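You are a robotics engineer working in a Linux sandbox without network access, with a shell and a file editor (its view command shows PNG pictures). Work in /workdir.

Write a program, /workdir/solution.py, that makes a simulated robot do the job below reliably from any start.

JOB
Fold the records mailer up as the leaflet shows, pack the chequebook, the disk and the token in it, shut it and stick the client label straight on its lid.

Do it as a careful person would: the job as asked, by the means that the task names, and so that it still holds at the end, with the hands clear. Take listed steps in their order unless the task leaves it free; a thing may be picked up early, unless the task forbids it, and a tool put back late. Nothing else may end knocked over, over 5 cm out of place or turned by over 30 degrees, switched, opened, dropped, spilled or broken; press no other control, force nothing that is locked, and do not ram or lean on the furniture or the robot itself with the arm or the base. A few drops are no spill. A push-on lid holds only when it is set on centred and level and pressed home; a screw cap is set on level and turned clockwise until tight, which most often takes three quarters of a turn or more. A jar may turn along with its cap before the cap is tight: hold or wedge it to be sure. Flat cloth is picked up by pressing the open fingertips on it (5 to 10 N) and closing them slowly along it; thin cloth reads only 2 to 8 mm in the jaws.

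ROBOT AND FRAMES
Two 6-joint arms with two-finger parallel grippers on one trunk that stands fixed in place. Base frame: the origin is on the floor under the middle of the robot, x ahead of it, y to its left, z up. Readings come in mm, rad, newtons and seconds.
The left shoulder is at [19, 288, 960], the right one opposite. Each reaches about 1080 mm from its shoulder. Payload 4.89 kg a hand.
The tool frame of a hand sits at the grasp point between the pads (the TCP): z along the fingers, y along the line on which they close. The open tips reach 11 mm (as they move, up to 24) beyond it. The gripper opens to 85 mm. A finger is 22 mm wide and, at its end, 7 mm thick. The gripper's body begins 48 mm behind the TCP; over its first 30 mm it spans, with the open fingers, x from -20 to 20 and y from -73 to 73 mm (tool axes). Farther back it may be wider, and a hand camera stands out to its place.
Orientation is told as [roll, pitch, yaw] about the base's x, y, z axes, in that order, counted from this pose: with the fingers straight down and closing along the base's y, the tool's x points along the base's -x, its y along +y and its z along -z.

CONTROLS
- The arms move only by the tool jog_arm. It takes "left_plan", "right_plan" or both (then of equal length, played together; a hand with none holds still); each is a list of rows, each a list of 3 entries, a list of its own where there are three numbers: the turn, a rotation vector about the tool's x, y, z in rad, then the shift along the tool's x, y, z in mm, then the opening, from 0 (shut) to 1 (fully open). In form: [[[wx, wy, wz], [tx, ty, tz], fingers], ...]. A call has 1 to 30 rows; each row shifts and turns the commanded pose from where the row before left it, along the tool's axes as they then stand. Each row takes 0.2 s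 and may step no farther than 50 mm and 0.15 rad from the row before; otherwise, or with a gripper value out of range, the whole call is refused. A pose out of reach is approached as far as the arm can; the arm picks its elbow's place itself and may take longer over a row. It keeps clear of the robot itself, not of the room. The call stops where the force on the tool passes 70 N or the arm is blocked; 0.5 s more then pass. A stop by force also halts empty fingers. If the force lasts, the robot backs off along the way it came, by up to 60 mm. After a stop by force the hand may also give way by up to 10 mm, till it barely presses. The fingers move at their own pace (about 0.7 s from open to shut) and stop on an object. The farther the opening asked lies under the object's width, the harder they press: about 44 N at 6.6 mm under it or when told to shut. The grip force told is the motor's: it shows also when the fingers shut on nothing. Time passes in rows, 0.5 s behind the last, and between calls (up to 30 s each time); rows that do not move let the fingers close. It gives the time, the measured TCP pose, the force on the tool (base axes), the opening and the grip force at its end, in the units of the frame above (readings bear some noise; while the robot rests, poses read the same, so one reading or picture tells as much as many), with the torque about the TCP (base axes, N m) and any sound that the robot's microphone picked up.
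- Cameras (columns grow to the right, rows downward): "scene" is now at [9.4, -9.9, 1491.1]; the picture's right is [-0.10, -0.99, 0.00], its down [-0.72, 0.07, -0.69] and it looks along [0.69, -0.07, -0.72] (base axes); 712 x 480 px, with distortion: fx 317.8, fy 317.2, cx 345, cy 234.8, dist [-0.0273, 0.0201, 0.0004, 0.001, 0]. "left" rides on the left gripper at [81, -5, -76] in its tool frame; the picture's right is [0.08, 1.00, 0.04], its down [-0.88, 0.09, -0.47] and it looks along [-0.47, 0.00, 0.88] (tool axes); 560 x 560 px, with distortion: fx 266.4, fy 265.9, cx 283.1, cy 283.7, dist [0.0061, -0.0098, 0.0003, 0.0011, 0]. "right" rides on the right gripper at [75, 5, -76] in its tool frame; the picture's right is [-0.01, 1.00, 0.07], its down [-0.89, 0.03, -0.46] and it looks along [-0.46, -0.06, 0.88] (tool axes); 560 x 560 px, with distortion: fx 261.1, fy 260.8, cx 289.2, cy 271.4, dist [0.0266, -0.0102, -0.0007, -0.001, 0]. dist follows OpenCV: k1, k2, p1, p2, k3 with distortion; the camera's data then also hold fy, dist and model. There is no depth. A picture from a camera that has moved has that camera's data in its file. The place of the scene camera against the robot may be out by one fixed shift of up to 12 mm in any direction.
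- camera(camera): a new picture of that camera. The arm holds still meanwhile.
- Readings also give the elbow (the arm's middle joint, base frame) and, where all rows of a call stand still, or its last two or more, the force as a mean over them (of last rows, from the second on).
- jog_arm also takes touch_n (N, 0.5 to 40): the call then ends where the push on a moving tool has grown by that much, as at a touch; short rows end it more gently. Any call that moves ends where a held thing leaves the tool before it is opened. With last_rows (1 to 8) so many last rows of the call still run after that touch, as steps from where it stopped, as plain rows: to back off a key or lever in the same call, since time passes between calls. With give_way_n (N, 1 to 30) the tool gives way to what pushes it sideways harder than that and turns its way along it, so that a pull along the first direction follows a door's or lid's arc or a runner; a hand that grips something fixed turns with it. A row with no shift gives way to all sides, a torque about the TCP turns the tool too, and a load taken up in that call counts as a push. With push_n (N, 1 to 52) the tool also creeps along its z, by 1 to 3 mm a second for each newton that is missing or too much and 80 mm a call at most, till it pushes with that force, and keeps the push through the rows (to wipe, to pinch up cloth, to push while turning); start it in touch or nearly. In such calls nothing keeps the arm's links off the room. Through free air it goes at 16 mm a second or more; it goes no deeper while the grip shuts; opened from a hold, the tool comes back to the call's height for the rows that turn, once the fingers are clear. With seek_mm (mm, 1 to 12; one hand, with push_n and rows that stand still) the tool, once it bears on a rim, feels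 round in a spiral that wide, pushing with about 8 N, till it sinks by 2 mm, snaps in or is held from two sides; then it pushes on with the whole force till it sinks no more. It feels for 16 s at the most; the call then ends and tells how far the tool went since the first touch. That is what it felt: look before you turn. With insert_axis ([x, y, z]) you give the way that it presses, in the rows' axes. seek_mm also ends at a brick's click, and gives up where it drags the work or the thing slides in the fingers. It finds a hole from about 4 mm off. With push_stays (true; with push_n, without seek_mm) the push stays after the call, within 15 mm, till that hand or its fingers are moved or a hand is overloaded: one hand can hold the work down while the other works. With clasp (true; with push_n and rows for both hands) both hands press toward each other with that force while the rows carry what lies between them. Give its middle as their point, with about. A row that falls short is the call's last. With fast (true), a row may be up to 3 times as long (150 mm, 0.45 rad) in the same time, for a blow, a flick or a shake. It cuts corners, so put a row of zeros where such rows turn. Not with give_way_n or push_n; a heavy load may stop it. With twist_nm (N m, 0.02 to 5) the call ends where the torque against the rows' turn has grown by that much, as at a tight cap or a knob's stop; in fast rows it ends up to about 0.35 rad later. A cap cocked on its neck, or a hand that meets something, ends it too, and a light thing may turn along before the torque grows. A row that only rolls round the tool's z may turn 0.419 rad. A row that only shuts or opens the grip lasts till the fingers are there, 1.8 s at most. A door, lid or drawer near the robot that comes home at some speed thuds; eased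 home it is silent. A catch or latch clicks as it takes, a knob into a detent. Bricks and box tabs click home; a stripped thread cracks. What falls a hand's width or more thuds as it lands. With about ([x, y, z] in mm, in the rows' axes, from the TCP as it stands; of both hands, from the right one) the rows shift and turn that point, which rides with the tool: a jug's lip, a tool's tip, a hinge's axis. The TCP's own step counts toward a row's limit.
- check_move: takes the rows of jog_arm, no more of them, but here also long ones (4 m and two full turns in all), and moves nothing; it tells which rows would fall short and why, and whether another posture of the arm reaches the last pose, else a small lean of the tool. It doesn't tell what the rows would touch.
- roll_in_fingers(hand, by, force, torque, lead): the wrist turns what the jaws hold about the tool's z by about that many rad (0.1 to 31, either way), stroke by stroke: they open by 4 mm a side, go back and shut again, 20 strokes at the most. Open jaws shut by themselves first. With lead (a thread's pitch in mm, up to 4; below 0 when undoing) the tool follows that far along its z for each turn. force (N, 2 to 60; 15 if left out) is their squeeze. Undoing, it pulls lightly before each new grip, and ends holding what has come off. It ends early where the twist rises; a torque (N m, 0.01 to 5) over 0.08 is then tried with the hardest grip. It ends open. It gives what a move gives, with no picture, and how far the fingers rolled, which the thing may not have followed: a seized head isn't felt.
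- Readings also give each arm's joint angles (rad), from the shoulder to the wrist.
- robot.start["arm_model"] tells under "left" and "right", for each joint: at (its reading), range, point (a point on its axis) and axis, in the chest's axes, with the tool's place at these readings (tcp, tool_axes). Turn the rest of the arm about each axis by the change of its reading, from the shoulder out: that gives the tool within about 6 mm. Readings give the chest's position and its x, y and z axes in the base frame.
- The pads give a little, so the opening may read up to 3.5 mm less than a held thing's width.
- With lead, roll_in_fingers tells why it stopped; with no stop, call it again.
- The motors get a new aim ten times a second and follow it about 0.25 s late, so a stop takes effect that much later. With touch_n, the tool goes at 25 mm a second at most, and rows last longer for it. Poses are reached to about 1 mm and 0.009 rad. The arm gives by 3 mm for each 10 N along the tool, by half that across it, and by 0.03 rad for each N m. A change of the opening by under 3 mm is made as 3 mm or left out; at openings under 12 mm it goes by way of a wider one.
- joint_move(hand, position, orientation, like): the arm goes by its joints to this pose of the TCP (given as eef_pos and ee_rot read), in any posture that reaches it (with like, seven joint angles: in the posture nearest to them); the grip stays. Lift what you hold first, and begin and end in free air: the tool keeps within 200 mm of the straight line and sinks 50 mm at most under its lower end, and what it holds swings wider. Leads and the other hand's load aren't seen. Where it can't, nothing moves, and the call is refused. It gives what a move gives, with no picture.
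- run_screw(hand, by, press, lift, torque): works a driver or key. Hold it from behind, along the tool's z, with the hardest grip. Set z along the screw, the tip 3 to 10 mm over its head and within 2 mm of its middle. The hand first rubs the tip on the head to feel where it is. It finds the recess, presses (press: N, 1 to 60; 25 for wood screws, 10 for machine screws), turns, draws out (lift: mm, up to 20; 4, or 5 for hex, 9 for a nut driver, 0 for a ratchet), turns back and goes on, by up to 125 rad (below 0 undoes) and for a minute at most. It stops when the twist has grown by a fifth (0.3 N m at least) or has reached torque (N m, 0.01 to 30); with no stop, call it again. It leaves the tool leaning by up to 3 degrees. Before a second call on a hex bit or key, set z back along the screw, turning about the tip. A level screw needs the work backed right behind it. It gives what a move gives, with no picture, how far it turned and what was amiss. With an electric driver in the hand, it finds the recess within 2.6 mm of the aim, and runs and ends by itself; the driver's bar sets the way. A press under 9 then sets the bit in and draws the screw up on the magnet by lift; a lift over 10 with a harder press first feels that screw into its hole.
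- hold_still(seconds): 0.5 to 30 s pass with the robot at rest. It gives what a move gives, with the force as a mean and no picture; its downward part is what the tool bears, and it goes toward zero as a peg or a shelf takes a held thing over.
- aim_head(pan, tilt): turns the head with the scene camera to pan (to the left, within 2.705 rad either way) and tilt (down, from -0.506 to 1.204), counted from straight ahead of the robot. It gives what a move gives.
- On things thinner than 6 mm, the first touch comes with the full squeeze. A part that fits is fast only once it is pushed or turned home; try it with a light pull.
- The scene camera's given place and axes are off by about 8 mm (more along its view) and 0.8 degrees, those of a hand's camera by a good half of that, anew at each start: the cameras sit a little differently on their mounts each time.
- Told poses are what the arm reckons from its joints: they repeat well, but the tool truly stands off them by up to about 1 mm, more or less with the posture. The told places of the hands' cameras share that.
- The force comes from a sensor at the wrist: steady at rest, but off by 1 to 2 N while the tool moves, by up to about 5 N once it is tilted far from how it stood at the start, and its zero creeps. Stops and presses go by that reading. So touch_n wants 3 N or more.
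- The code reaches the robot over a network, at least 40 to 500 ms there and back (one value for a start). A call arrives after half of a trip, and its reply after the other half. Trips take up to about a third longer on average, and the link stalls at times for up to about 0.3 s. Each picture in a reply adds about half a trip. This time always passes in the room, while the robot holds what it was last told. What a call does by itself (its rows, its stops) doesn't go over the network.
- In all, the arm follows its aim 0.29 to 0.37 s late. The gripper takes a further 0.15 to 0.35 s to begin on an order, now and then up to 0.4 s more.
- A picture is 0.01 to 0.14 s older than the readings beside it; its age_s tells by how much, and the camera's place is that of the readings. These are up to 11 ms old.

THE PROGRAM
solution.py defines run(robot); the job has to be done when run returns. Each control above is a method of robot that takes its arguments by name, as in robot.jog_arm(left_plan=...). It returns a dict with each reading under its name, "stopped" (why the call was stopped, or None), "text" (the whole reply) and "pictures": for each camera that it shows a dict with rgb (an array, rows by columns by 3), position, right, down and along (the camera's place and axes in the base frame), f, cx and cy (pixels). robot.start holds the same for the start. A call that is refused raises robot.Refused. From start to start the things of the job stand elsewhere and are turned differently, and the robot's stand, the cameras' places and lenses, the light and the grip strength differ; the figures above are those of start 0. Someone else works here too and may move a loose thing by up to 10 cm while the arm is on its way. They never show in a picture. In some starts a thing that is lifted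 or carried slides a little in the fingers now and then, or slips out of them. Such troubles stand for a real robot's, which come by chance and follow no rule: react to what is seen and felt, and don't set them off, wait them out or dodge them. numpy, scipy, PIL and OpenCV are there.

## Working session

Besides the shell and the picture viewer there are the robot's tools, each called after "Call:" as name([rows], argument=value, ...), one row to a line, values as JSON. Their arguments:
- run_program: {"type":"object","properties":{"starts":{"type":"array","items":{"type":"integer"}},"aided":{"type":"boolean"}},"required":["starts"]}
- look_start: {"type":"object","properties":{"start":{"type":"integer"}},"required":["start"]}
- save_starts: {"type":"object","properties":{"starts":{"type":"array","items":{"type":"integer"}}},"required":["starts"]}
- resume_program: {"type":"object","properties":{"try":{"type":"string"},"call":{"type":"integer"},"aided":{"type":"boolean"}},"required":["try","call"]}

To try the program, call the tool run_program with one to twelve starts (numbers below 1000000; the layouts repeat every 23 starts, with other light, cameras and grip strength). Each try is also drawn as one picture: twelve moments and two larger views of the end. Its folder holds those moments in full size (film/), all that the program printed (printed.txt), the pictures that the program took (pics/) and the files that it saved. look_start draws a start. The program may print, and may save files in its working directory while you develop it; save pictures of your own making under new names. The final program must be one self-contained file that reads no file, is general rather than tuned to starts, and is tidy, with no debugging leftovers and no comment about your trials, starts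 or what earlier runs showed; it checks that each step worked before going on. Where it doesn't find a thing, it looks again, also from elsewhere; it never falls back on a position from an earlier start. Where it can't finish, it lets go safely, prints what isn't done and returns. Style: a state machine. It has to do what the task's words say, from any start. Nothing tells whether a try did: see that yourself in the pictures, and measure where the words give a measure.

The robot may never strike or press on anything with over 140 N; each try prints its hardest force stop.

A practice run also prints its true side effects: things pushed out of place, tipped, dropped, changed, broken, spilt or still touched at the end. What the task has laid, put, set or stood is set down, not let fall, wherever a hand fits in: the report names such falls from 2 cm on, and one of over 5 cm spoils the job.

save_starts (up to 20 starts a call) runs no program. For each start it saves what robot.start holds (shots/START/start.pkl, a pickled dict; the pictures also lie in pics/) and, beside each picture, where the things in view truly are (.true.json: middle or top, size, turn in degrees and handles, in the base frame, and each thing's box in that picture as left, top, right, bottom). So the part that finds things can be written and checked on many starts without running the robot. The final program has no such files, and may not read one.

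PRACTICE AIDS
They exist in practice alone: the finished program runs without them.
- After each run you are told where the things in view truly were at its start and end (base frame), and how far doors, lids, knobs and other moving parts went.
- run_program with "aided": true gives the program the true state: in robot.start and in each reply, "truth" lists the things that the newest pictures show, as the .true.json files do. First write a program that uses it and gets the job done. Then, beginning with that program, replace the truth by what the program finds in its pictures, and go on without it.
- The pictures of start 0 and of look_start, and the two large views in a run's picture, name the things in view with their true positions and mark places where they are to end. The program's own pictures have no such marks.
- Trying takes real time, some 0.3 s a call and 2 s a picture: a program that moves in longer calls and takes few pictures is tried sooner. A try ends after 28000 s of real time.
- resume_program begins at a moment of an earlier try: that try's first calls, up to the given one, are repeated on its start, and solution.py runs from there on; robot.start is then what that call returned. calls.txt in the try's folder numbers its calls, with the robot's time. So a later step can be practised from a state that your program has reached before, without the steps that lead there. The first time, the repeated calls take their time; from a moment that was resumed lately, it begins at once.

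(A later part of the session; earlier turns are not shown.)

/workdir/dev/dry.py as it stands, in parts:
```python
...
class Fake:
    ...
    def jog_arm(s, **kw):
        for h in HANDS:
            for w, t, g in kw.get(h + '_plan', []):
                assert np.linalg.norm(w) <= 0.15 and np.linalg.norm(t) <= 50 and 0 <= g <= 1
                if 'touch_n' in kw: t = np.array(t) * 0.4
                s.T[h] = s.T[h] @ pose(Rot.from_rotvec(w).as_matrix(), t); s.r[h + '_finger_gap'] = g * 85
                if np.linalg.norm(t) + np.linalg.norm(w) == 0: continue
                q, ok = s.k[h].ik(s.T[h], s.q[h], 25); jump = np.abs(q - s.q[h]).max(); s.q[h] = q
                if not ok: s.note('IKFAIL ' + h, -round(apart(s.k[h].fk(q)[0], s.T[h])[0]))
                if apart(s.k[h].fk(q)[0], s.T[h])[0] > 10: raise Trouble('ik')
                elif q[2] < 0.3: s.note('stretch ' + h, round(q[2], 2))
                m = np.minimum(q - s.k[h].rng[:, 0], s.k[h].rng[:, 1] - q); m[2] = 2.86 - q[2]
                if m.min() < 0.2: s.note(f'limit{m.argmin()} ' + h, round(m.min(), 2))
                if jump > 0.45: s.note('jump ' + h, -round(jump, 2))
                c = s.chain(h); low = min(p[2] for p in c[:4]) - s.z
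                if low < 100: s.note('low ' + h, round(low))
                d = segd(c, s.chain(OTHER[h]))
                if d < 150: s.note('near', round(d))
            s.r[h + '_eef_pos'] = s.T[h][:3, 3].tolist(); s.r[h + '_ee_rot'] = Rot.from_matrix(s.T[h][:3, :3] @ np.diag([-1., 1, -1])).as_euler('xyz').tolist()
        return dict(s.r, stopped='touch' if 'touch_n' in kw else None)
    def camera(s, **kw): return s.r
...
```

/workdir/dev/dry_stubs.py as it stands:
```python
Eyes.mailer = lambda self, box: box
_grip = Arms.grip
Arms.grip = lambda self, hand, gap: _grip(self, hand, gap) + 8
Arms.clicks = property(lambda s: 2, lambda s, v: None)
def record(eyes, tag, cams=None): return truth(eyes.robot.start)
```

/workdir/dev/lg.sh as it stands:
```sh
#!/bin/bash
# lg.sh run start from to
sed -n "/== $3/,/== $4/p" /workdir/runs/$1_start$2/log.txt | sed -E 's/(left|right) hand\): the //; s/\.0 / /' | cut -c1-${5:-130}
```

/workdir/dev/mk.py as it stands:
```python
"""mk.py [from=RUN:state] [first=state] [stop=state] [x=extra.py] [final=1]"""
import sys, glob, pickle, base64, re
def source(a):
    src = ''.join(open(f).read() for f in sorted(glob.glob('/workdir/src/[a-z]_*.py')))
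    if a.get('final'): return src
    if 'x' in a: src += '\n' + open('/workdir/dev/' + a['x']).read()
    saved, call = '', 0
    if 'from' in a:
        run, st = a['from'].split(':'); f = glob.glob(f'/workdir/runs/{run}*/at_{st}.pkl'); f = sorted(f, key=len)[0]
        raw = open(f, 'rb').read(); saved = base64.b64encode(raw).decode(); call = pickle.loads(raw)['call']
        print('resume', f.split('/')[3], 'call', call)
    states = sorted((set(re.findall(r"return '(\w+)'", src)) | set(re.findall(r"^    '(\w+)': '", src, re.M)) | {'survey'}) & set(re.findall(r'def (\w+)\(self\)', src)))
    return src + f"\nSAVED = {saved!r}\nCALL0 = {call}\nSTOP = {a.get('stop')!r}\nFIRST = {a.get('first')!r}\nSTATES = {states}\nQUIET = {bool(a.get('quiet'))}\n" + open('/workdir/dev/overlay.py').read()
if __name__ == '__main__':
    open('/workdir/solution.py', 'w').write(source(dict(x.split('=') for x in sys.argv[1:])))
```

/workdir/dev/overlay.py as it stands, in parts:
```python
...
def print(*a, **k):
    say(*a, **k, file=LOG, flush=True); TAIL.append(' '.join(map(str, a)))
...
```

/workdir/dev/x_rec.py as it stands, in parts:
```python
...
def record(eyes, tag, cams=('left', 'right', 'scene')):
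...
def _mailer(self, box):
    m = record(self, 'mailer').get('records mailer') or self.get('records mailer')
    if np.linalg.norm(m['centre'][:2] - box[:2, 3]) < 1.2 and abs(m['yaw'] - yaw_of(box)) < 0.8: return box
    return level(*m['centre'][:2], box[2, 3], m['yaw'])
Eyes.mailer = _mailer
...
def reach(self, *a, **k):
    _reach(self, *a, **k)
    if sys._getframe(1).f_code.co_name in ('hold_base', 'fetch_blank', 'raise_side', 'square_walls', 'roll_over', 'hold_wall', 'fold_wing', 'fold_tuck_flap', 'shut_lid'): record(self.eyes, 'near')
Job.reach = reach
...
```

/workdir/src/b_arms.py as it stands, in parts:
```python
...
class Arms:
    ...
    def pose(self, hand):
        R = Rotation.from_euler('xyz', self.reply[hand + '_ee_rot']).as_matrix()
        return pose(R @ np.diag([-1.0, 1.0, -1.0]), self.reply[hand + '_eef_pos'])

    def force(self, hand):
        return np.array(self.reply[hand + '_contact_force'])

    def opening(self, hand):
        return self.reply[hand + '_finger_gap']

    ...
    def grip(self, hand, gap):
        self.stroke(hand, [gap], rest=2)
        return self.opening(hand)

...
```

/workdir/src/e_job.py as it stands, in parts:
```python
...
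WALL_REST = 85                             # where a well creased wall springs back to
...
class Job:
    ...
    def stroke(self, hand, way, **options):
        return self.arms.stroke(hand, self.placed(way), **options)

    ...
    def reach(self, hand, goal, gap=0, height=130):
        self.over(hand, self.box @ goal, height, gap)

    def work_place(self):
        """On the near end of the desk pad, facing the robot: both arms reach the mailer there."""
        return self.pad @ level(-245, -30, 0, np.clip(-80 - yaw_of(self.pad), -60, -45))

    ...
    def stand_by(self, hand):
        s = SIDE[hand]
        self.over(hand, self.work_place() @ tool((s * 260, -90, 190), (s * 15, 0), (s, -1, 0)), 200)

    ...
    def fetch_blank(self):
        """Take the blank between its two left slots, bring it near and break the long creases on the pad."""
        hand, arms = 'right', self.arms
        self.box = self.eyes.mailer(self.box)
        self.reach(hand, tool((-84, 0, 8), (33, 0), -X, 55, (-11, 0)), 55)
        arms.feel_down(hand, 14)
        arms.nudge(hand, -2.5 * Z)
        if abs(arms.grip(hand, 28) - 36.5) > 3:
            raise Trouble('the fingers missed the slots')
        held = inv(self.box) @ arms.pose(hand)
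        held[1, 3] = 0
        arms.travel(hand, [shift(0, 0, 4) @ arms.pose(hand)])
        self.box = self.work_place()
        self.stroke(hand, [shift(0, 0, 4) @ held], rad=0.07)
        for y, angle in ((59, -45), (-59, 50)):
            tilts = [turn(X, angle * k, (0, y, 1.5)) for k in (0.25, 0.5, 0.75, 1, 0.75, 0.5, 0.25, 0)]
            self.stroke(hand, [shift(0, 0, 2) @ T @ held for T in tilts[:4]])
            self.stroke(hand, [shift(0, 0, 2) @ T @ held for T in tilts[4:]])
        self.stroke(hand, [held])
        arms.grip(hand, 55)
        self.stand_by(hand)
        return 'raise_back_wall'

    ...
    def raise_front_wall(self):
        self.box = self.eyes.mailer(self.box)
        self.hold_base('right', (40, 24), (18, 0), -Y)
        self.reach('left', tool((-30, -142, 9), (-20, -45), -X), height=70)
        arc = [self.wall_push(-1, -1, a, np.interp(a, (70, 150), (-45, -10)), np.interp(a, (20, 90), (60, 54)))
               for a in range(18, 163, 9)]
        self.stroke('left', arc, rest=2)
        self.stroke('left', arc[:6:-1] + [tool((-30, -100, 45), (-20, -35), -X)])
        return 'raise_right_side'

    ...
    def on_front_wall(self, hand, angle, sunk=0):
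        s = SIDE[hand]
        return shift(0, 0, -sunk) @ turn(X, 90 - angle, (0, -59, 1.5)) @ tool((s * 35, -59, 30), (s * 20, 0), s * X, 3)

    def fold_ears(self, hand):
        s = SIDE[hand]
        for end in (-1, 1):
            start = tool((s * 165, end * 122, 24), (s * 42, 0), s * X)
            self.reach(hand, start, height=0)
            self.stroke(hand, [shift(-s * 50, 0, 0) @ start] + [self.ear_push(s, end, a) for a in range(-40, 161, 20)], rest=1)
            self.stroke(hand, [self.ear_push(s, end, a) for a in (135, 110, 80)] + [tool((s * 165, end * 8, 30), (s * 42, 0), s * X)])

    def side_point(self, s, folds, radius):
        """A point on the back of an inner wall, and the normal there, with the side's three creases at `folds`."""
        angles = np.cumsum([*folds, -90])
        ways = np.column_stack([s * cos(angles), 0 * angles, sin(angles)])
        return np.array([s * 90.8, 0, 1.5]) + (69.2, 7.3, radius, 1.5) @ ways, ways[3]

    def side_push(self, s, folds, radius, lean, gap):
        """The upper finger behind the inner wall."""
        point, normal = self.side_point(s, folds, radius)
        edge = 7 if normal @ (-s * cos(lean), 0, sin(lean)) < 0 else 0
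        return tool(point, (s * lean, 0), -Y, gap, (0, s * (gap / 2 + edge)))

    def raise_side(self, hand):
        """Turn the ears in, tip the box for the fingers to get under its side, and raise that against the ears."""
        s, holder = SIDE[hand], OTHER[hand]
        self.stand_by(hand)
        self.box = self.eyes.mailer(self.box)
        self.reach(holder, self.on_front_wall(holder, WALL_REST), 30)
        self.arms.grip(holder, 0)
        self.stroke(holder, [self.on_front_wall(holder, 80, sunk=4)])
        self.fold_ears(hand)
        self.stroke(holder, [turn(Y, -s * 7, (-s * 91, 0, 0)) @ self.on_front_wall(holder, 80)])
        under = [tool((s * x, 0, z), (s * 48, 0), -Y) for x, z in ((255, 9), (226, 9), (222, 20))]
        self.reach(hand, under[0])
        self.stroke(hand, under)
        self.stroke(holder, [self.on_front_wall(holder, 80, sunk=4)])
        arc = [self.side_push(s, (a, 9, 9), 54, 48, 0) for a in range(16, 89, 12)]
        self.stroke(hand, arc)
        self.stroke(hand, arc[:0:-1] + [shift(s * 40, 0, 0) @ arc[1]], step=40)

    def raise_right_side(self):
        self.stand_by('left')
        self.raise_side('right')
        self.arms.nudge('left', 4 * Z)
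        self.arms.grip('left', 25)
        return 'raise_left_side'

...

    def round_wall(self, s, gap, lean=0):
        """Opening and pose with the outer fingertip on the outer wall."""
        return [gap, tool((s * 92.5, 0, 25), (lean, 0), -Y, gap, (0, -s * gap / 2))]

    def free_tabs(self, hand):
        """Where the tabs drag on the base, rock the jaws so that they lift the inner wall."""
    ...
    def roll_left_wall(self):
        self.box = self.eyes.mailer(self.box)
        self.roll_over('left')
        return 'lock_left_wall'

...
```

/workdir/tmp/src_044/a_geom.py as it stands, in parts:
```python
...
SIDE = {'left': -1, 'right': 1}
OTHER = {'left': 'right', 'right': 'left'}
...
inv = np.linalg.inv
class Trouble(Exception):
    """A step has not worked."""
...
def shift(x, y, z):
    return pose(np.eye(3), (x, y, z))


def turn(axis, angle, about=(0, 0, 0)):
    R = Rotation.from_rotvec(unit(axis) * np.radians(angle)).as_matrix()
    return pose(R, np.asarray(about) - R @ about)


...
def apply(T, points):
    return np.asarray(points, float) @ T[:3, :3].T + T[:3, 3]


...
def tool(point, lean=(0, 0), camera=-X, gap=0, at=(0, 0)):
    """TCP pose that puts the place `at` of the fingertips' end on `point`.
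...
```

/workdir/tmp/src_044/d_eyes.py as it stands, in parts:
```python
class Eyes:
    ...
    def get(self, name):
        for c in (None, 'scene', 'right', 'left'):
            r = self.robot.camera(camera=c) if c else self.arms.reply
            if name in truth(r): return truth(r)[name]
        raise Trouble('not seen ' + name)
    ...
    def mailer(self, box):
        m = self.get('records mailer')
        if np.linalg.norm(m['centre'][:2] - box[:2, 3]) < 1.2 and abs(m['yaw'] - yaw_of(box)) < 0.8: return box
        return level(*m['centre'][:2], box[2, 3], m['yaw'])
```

```bash
cd /workdir; dev/lg.sh 046 2 square roll_right 120; dev/lg.sh 046 5 raise_left square | head -8; python3 - <<'E'
import pickle,glob,cv2,numpy as np
fs=sorted(glob.glob('/workdir/runs/046_start2/rec_*.pkl'))
for f in fs:
    r=pickle.load(open(f,'rb')); print(r['n'],r['tag'][:5],r['where'][0][:10],end=' | ')
def row(n):
    r=pickle.load(open(f'/workdir/runs/046_start2/rec_{n:03d}.pkl','rb')); P=r['pics']
    im={c:cv2.imdecode(P[c]['png'],1) for c in P}
    return np.hstack([cv2.resize(im['left'],(400,400))[::-1,::-1], cv2.resize(im['scene'][130:330,210:490],(560,400),interpolation=cv2.INTER_CUBIC), cv2.resize(im['right'],(400,400))[::-1,::-1]])
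ns=[int(f[-7:-4]) for f in fs]
sel=[n for n in ns if 130<n<180]
print(sel)
cv2.imwrite('/workdir/tmp/a.png',np.vstack([row(n) for n in (sel[0],sel[-2],sel[-1])])[:,:,::-1])
E
```

```text
== square_walls call 160 t=295
161 square_wa:6 L -89,41,90 F-1,0,0 g38.1 M(-7,0,0 y0 t0) LBe=78 
165 square_wa:7 L -90,41,36 F-1,0,0 g38.1 M(-6,0,0 y0 t0) B=62 
166 square_wa:9 L -92,42,34 F-6,2,0 g3.1 M(-5,0,0 y0 t0) LBe=91 
167 square_wa:10 L -91,39,32 F-9,5,0 g3.1 M(-5,1,0 y-1 t0) B=70 
168 square_wa:13 L -91,37,30 F-8,4,0 g3.1 M(-5,0,0 y-1 t0) B=74 
169 square_wa:13 L -91,35,29 F-8,2,3 g3.1 M(-4,0,0 y-1 t0) B=77 
170 square_wa:16 L -90,37,31 F-9,1,6 g3.1 B=73 
171 square_wa:17 R 36,-59,29 F5,-4,9 g3.1 F=90 LFe=85 RFe=84 LO=37 RO=32 
172 square_wa:18 R 34,-60,26 F0,0,-1 g24.8 M(-3,0,0 y-1 t0) F=86 LFe=83 RFe=82 
== roll_right_wall call 172 t=313
== raise_left_side call 133 t=216
134 stand_by:2 L -260,-88,188 F1,0,0 g24.8 RBe=80 
135 stand_by:2 L -259,-88,191 F1,0,0 g24.8 
139 raise_sid:5 R 34,-60,31 F0,0,0 g29.9 M(-15,1,1 y-1 t1) RO=40 
143 raise_sid:6 R 35,-60,31 F0,0,0 g2.9 M(-16,2,1 y0 t1) F=85 
144 raise_sid:7 R 35,-62,30 F-2,1,9 g2.9 M(-16,1,1 y0 t1) F=80 
145 fold_ears:4 L -165,-122,23 F1,1,1 g0 
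146 fold_ears:5 L -52,-45,37 F1,1,0 g0 M(-14,1,1 y0 t1) LFe=169 
3 surve _survey | 5 surve _survey | 7 surve _survey | 11 surve _survey | 13 surve _survey | 17 surve _survey | 21 chequ pick | 26 chequ pick | 34 disk pick | 38 disk pick | 46 token pick | 51 token pick | 60 maile fetch_blan | 64 near reach | 80 maile raise_back | 84 near reach | 95 maile raise_fron | 101 near reach | 112 maile raise_side | 116 near reach | 129 near reach | 139 maile raise_side | 143 near reach | 156 near reach | 164 near reach | 176 near reach | 205 maile roll_left_ | 209 near reach | 232 maile fold_wings | 236 near reach | 242 near reach | 251 maile fold_wings | 255 near reach | 261 near reach | 270 maile fold_wings | 274 near reach | 279 near reach | 290 chequ pick | 294 chequ pick | 300 near sd | 306 disk pick | 310 disk pick | 317 near sd | 323 token pick | 327 token pick | 333 near sd | 340 near reach | 344 near reach | 355 near reach | 362 label fetch_labe | 366 label fetch_labe | 373 maile stick_labe | [139, 143, 156, 164, 176]
```

View /workdir/tmp/a.png

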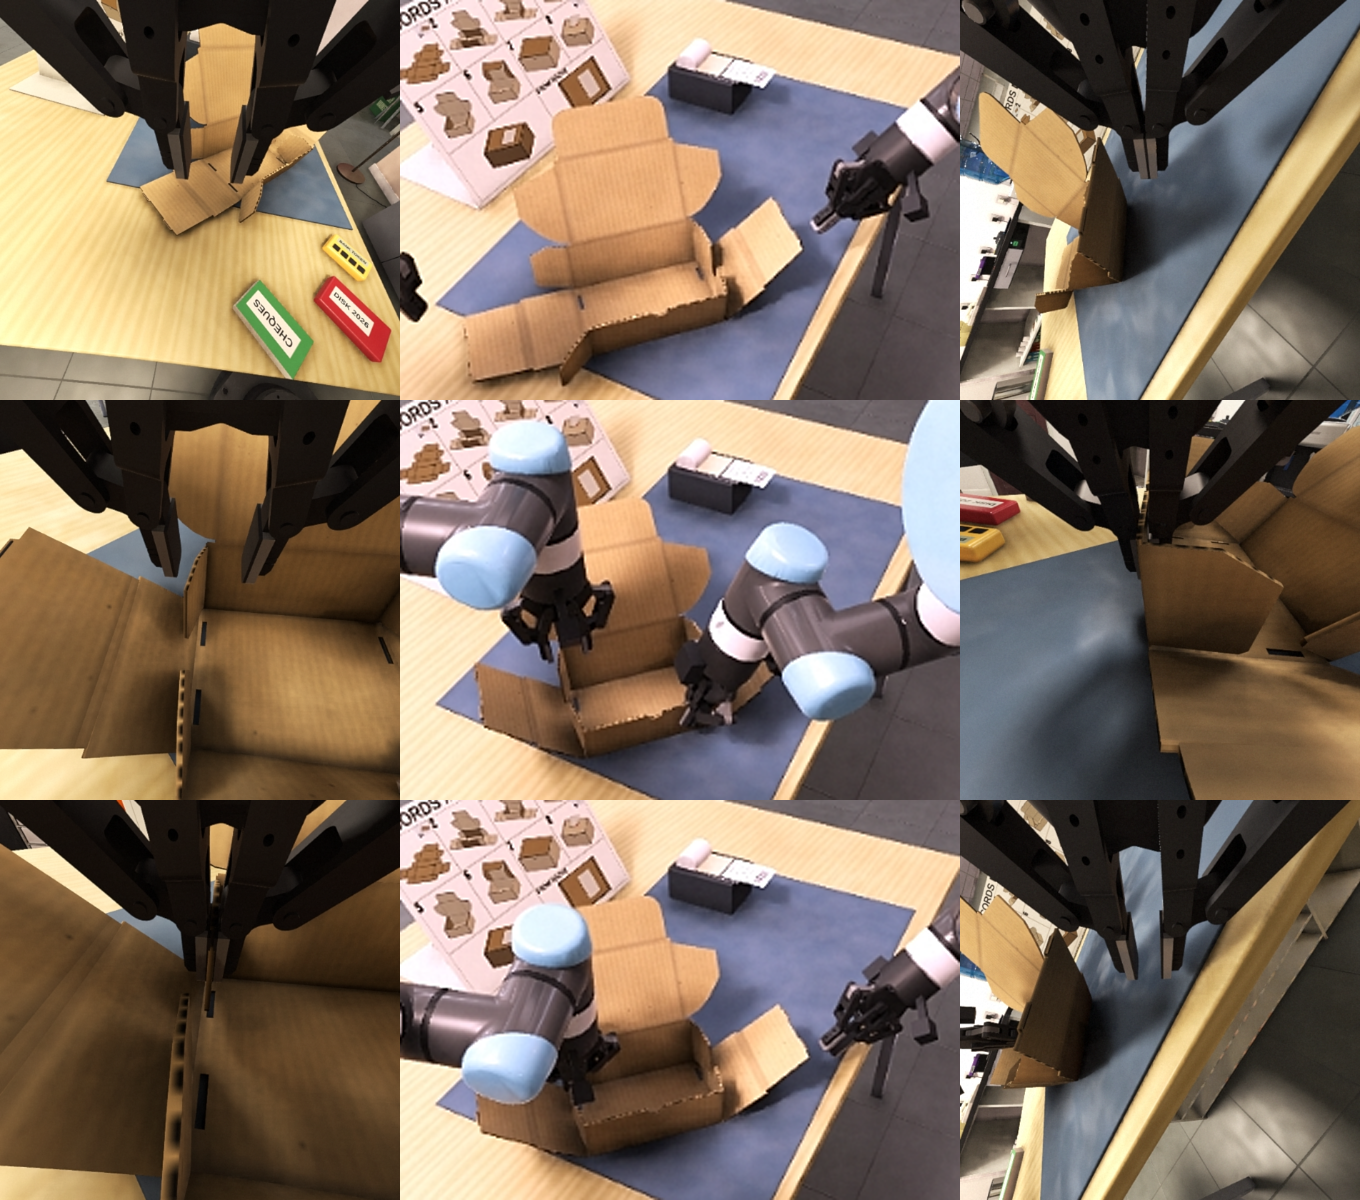

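```bash
cd /workdir; grep -c "pick:3" runs/04[56]*/{log,printed}.txt 2>/dev/null | grep -v ":0"; python3 - <<'E'
import pickle,glob,numpy as np
for d in sorted(glob.glob('/workdir/runs/04[56]*')):
    last={}
    for f in sorted(glob.glob(d+'/rec_*.pkl')):
        r=pickle.load(open(f,'rb'))
        for k in ('chequebook','disk','token','records mailer'):
            if k in r['truth']:
                c=np.array(r['truth'][k]['centre'])
                if k in last and 6<np.linalg.norm(c-last[k])<130: print(d[-11:],r['n'],r['tag'],r['where'][-1],k,c-last[k])
                last[k]=c
E
grep -h "moment" runs/044_start0/calls.txt | head -2
```

```text
runs/046_start1/log.txt:4
runs/046_start2/log.txt:8
runs/046_start22/log.txt:3
runs/046_start3/log.txt:4
runs/046_start5/log.txt:5
runs/045_start1/printed.txt:4
runs/045_start10/printed.txt:3
runs/045_start2/printed.txt:4
runs/045_start22/printed.txt:2
runs/045_start3/printed.txt:5
runs/045_start5/printed.txt:4
/045_start1 48 token clear_space token [-70.  63.   0.]
/045_start1 132 near raise_right_side records mailer [ 1.  2. 11.]
/045_start1 143 mailer raise_left_side records mailer [  0.  -2. -10.]
/045_start1 160 near raise_left_side records mailer [ 0.  0. 10.]
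045_start10 127 near raise_right_side records mailer [-1.  2. 10.]
045_start10 138 mailer raise_left_side records mailer [  1.  -3. -10.]
045_start10 155 near raise_left_side records mailer [ 0. -2. 11.]
/045_start2 129 near raise_right_side records mailer [-1.  3. 11.]
/045_start2 139 mailer raise_left_side records mailer [  2.  -3. -11.]
/045_start2 156 near raise_left_side records mailer [-1.  1. 11.]
/045_start2 164 near square_walls records mailer [ -1.   1. -11.]
/045_start3 38 disk clear_space disk [-65. -28.   0.]
/045_start3 89 near raise_back_wall records mailer [-1.  0. -9.]
/045_start3 133 near raise_right_side records mailer [-1.  2. 11.]
/045_start3 144 mailer raise_left_side records mailer [  0.  -3. -10.]
/045_start3 161 near raise_left_side records mailer [-1. -1. 11.]
/045_start5 83 near raise_back_wall records mailer [ -1.   0. -12.]
/045_start5 128 near raise_right_side records mailer [ 0.  2. 12.]
/045_start5 139 mailer raise_left_side records mailer [  0.  -2. -11.]
/045_start5 156 near raise_left_side records mailer [ 0.  0. 11.]
/046_start1 128 near raise_right_side records mailer [ 1.  2. 12.]
/046_start1 139 mailer raise_left_side records mailer [ -1.  -2. -11.]
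/046_start1 156 near raise_left_side records mailer [ 0. -2. 11.]
/046_start1 165 near square_walls records mailer [  1.   0. -12.]
/046_start2 84 near raise_back_wall records mailer [ -1.   0. -12.]
/046_start2 129 near raise_right_side records mailer [-2.  2. 13.]
/046_start2 139 mailer raise_left_side records mailer [  1.  -2. -12.]
/046_start2 156 near raise_left_side records mailer [-2.  0. 11.]
/046_start2 164 near square_walls records mailer [  0.   1. -12.]
/046_start2 306 disk pack chequebook [-1.  0. -6.]
/046_start2 323 token pack disk [-1.  0. -6.]
046_start22 128 near raise_right_side records mailer [-1.  0. 11.]
046_start22 139 mailer raise_left_side records mailer [  2.  -3. -10.]
046_start22 156 near raise_left_side records mailer [ 2. -2. 10.]
046_start22 164 near square_walls records mailer [ -1.   1. -11.]
/046_start3 49 token clear_space token [-23. -52.   0.]
/046_start3 130 near raise_right_side records mailer [-1.  2. 12.]
/046_start3 141 mailer raise_left_side records mailer [  1.  -2. -11.]
/046_start3 145 near raise_left_side records mailer [ 0. 10.  0.]
/046_start3 158 near raise_left_side records mailer [-1.  0. 11.]
/046_start3 166 near square_walls records mailer [  0.   1. -12.]
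/046_start5 127 near raise_right_side records mailer [-1.  2. 11.]
/046_start5 138 mailer raise_left_side records mailer [  0.  -4. -10.]
/046_start5 142 near raise_left_side records mailer [ 2. 15.  0.]
/046_start5 155 near raise_left_side records mailer [-1.  0. 11.]
/046_start5 163 near square_walls records mailer [  0.   1. -12.]
```

```bash
cd /workdir; cat > tmp/ed.py <<'E'
s=open('src/e_job.py').read()
def rep(a,b):
    global s
    assert s.count(a)==1,(a,s.count(a)); s=s.replace(a,b)
def cut(a,b,new):
    global s
    i=s.index(a); j=s.index(b,i); s=s[:i]+new+s[j:]
rep("""self.work_place() @ tool((s * 260, -90, 190), (s * 15, 0), (s, -1, 0)), 200)""",
    """self.work_place() @ tool((0, 20, 20), (s * 32, -18), (s, -0.6, 0)) @ shift(0, 0, -320), 200, 85)""")
rep("        return 'raise_right_side'","        self.stand_by('left')\n        return 'fold_right_ears'")
rep("""    def fold_ears(self, hand):
        s = SIDE[hand]
""","""    def fold_ears(self, hand):
        \"\"\"Turn one side's ears in while the other hand holds the front wall.\"\"\"
        s, holder = SIDE[hand], OTHER[hand]
        self.stand_by(hand)
        self.box = self.eyes.mailer(self.box)
        self.reach(holder, self.on_front_wall(holder, WALL_REST), 30)
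        self.arms.grip(holder, 0)
        self.stroke(holder, [self.on_front_wall(holder, 80, sunk=4)])
""")
cut("    def raise_side(self, hand):","    def round_wall(",'''    def fold_right_ears(self):
        self.fold_ears('right')
        self.stand_by('right')
        self.stroke('left', [self.on_front_wall('left', WALL_REST)])
        self.arms.grip('left', 25)
        return 'fold_left_ears'

    def fold_left_ears(self):
        self.fold_ears('left')
        return 'square_walls'

    def square_walls(self):
        """Pinch the left back ear and turn it down to the floor, which stands the back wall upright."""
        arms = self.arms

        def on_ear(wall):
            return turn(X, wall - 90, (0, 59, 1.5)) @ turn(Z, -7, (-87.5, 59, 0)) @ tool((-87.5, 32, 28), (0, -20), -Y, 3)

        def resistance():
            lever = arms.pose('left')[:3, 3] - apply(self.box, (0, 59, 1.5))
            return -(arms.moment('left') + np.cross(lever, arms.force('left')) / 1000) @ self.box[:3, 0]
        self.reach('left', shift(0, 0, 55) @ on_ear(68), 38, height=150)
        if self.stroke('left', [on_ear(68)], step=5, touch_n=8):
            raise Trouble('the fingers did not get round the ear')
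        arms.grip('left', 0)
        self.stroke('right', [self.on_front_wall('right', 90)])
        arms.grip('right', 25)
        self.stroke('left', [on_ear(76)])
        free = resistance()
        for wall in range(79, 110, 3):
            self.stroke('left', [on_ear(wall)])
            print('res', wall, round(resistance() - free, 2))
            if resistance() > free + 0.3:
                break
        self.stroke('left', [shift(0, 0, -3) @ on_ear(wall - 4)])
        return 'roll_right_wall'

    def roll_over(self, hand):
        """Tip the box to get under its side, lay that over the ears, and shut the jaws on it."""
        s, holder = SIDE[hand], OTHER[hand]
        held = inv(self.box) @ self.arms.pose(holder)
        self.stroke(holder, [turn(Y, -s * 8, (-s * 91, 0, 0)) @ held])
        under = [tool((s * x, 0, z), (s * 48, 0), -Y) for x, z in ((255, 9), (226, 9), (222, 20))]
        self.reach(hand, under[0])
        self.stroke(hand, under)
        self.stroke(holder, [shift(0, 0, -3) @ held])
        self.box = self.eyes.mailer(self.box)
        way = []
        for a in range(18, 91, 8):
            gap = np.interp(a, (18, 42), (0, 80))
            way += [gap, self.side_push(s, (a, 9, 9), 55, np.interp(a, (50, 90), (48, 36)), gap)]
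        self.stroke(hand, way)
        self.stroke(hand, [self.side_push(s, (90, a, 9), 56 - a / 20, 36, 80) for a in range(21, 82, 12)], step=10)
        way = []
        for a in range(3, 85, 3):
            top = np.interp(a, (20, 65), (90, 58))
            dx, _, dz = self.side_point(s, (90, top, 90 + a - top), 52 - a / 20)[0] - (s * 92.5, 0, 27)
            way += self.round_wall(s, np.hypot(dx, dz), np.degrees(np.arctan(-dz / dx)))
        self.arms.clicks = 0
        self.stroke(hand, way + self.round_wall(s, 13.5), rest=2)
        self.free_tabs(hand)

''')
rep("""        self.box = self.eyes.mailer(self.box)
        self.roll_over('left')""","        self.roll_over('left')")
open('src/e_job.py','w').write(s)
s=open('src/b_arms.py').read()
rep("    def opening(self","    def moment(self, hand):\n        return np.array(self.reply[hand + '_moment'])\n\n    def opening(self")
open('src/b_arms.py','w').write(s)
s=open('dev/x_rec.py').read()
rep("""    m = record(self, 'mailer').get('records mailer') or self.get('records mailer')
""","""    m = record(self, 'mailer').get('records mailer')
    if not m: return box
""")
rep("'raise_side', ","'fold_ears', "); rep("'roll_over', ","")
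open('dev/x_rec.py','w').write(s)
E
python3 tmp/ed.py; X=x_rec.py python3 dev/dry.py | grep -v "^near press_tabs"; python3 dev/mk.py x=x_rec.py
```

```text
(no output)
```

```bash
cd /workdir; sed -i 's/\bprint(/say(/g' dev/dry.py; cat >> dev/dry_stubs.py <<'E'
E
X=x_rec.py python3 dev/dry.py | grep -v "^near press_tabs"
```

```text
0 TROUBLE the fingers did not get round the ear; 1 TROUBLE the fingers did not get round the ear; 2 TROUBLE the fingers did not get round the ear; 9 TROUBLE the fingers did not get round the ear; 10 TROUBLE the fingers did not get round the ear; 11 TROUBLE the fingers did not get round the ear; 15 TROUBLE the fingers did not get round the ear; 16 TROUBLE the fingers did not get round the ear; 17 TROUBLE the fingers did not get round the ear; 21 TROUBLE the fingers did not get round the ear; 22 TROUBLE the fingers did not get round the ear; 3 TROUBLE the fingers did not get round the ear; 4 TROUBLE the fingers did not get round the ear; 5 TROUBLE the fingers did not get round the ear; 6 TROUBLE the fingers did not get round the ear; 7 TROUBLE the fingers did not get round the ear; 8 TROUBLE the fingers did not get round the ear; 12 TROUBLE the fingers did not get round the ear; 13 TROUBLE the fingers did not get round the ear; 14 TROUBLE the fingers did not get round the ear; 18 TROUBLE the fingers did not get round the ear; 19 TROUBLE the fingers did not get round the ear; 20 TROUBLE the fingers did not get round the ear; 
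stretch left raise_back_wall:12 3 starts; worst 0.22@6 0.25@3 0.3@0
limit2 right clear_space:7 1 starts; worst 0.19@7
limit2 right set_down:1<sd:2 1 starts; worst 0.18@7
```

```bash
cd /workdir; sed -i "s/if 'touch_n' in kw: t = /if kw.get('touch_n', 9) < 7: t = /; s/stopped='touch' if 'touch_n' in kw else None/stopped='touch' if kw.get('touch_n', 9) < 7 else None/" dev/dry.py;  X=x_rec.py python3 dev/dry.py | grep -v "^near press_tabs"; python3 dev/mk.py x=x_rec.py
```

```text
stretch left raise_back_wall:12 3 starts; worst 0.22@6 0.25@3 0.3@0
limit2 right clear_space:7 1 starts; worst 0.19@7
limit2 right set_down:1<sd:2 1 starts; worst 0.18@7
stretch right pack:6 1 starts; worst 0.27@14
low right fetch_label:8 1 starts; worst 92@22
low right fetch_label:10 1 starts; worst 90@22
low right fetch_label:12 1 starts; worst 94@22
low right stick_label:7 1 starts; worst 94@22
low right stick_label:11 1 starts; worst 100@22
```

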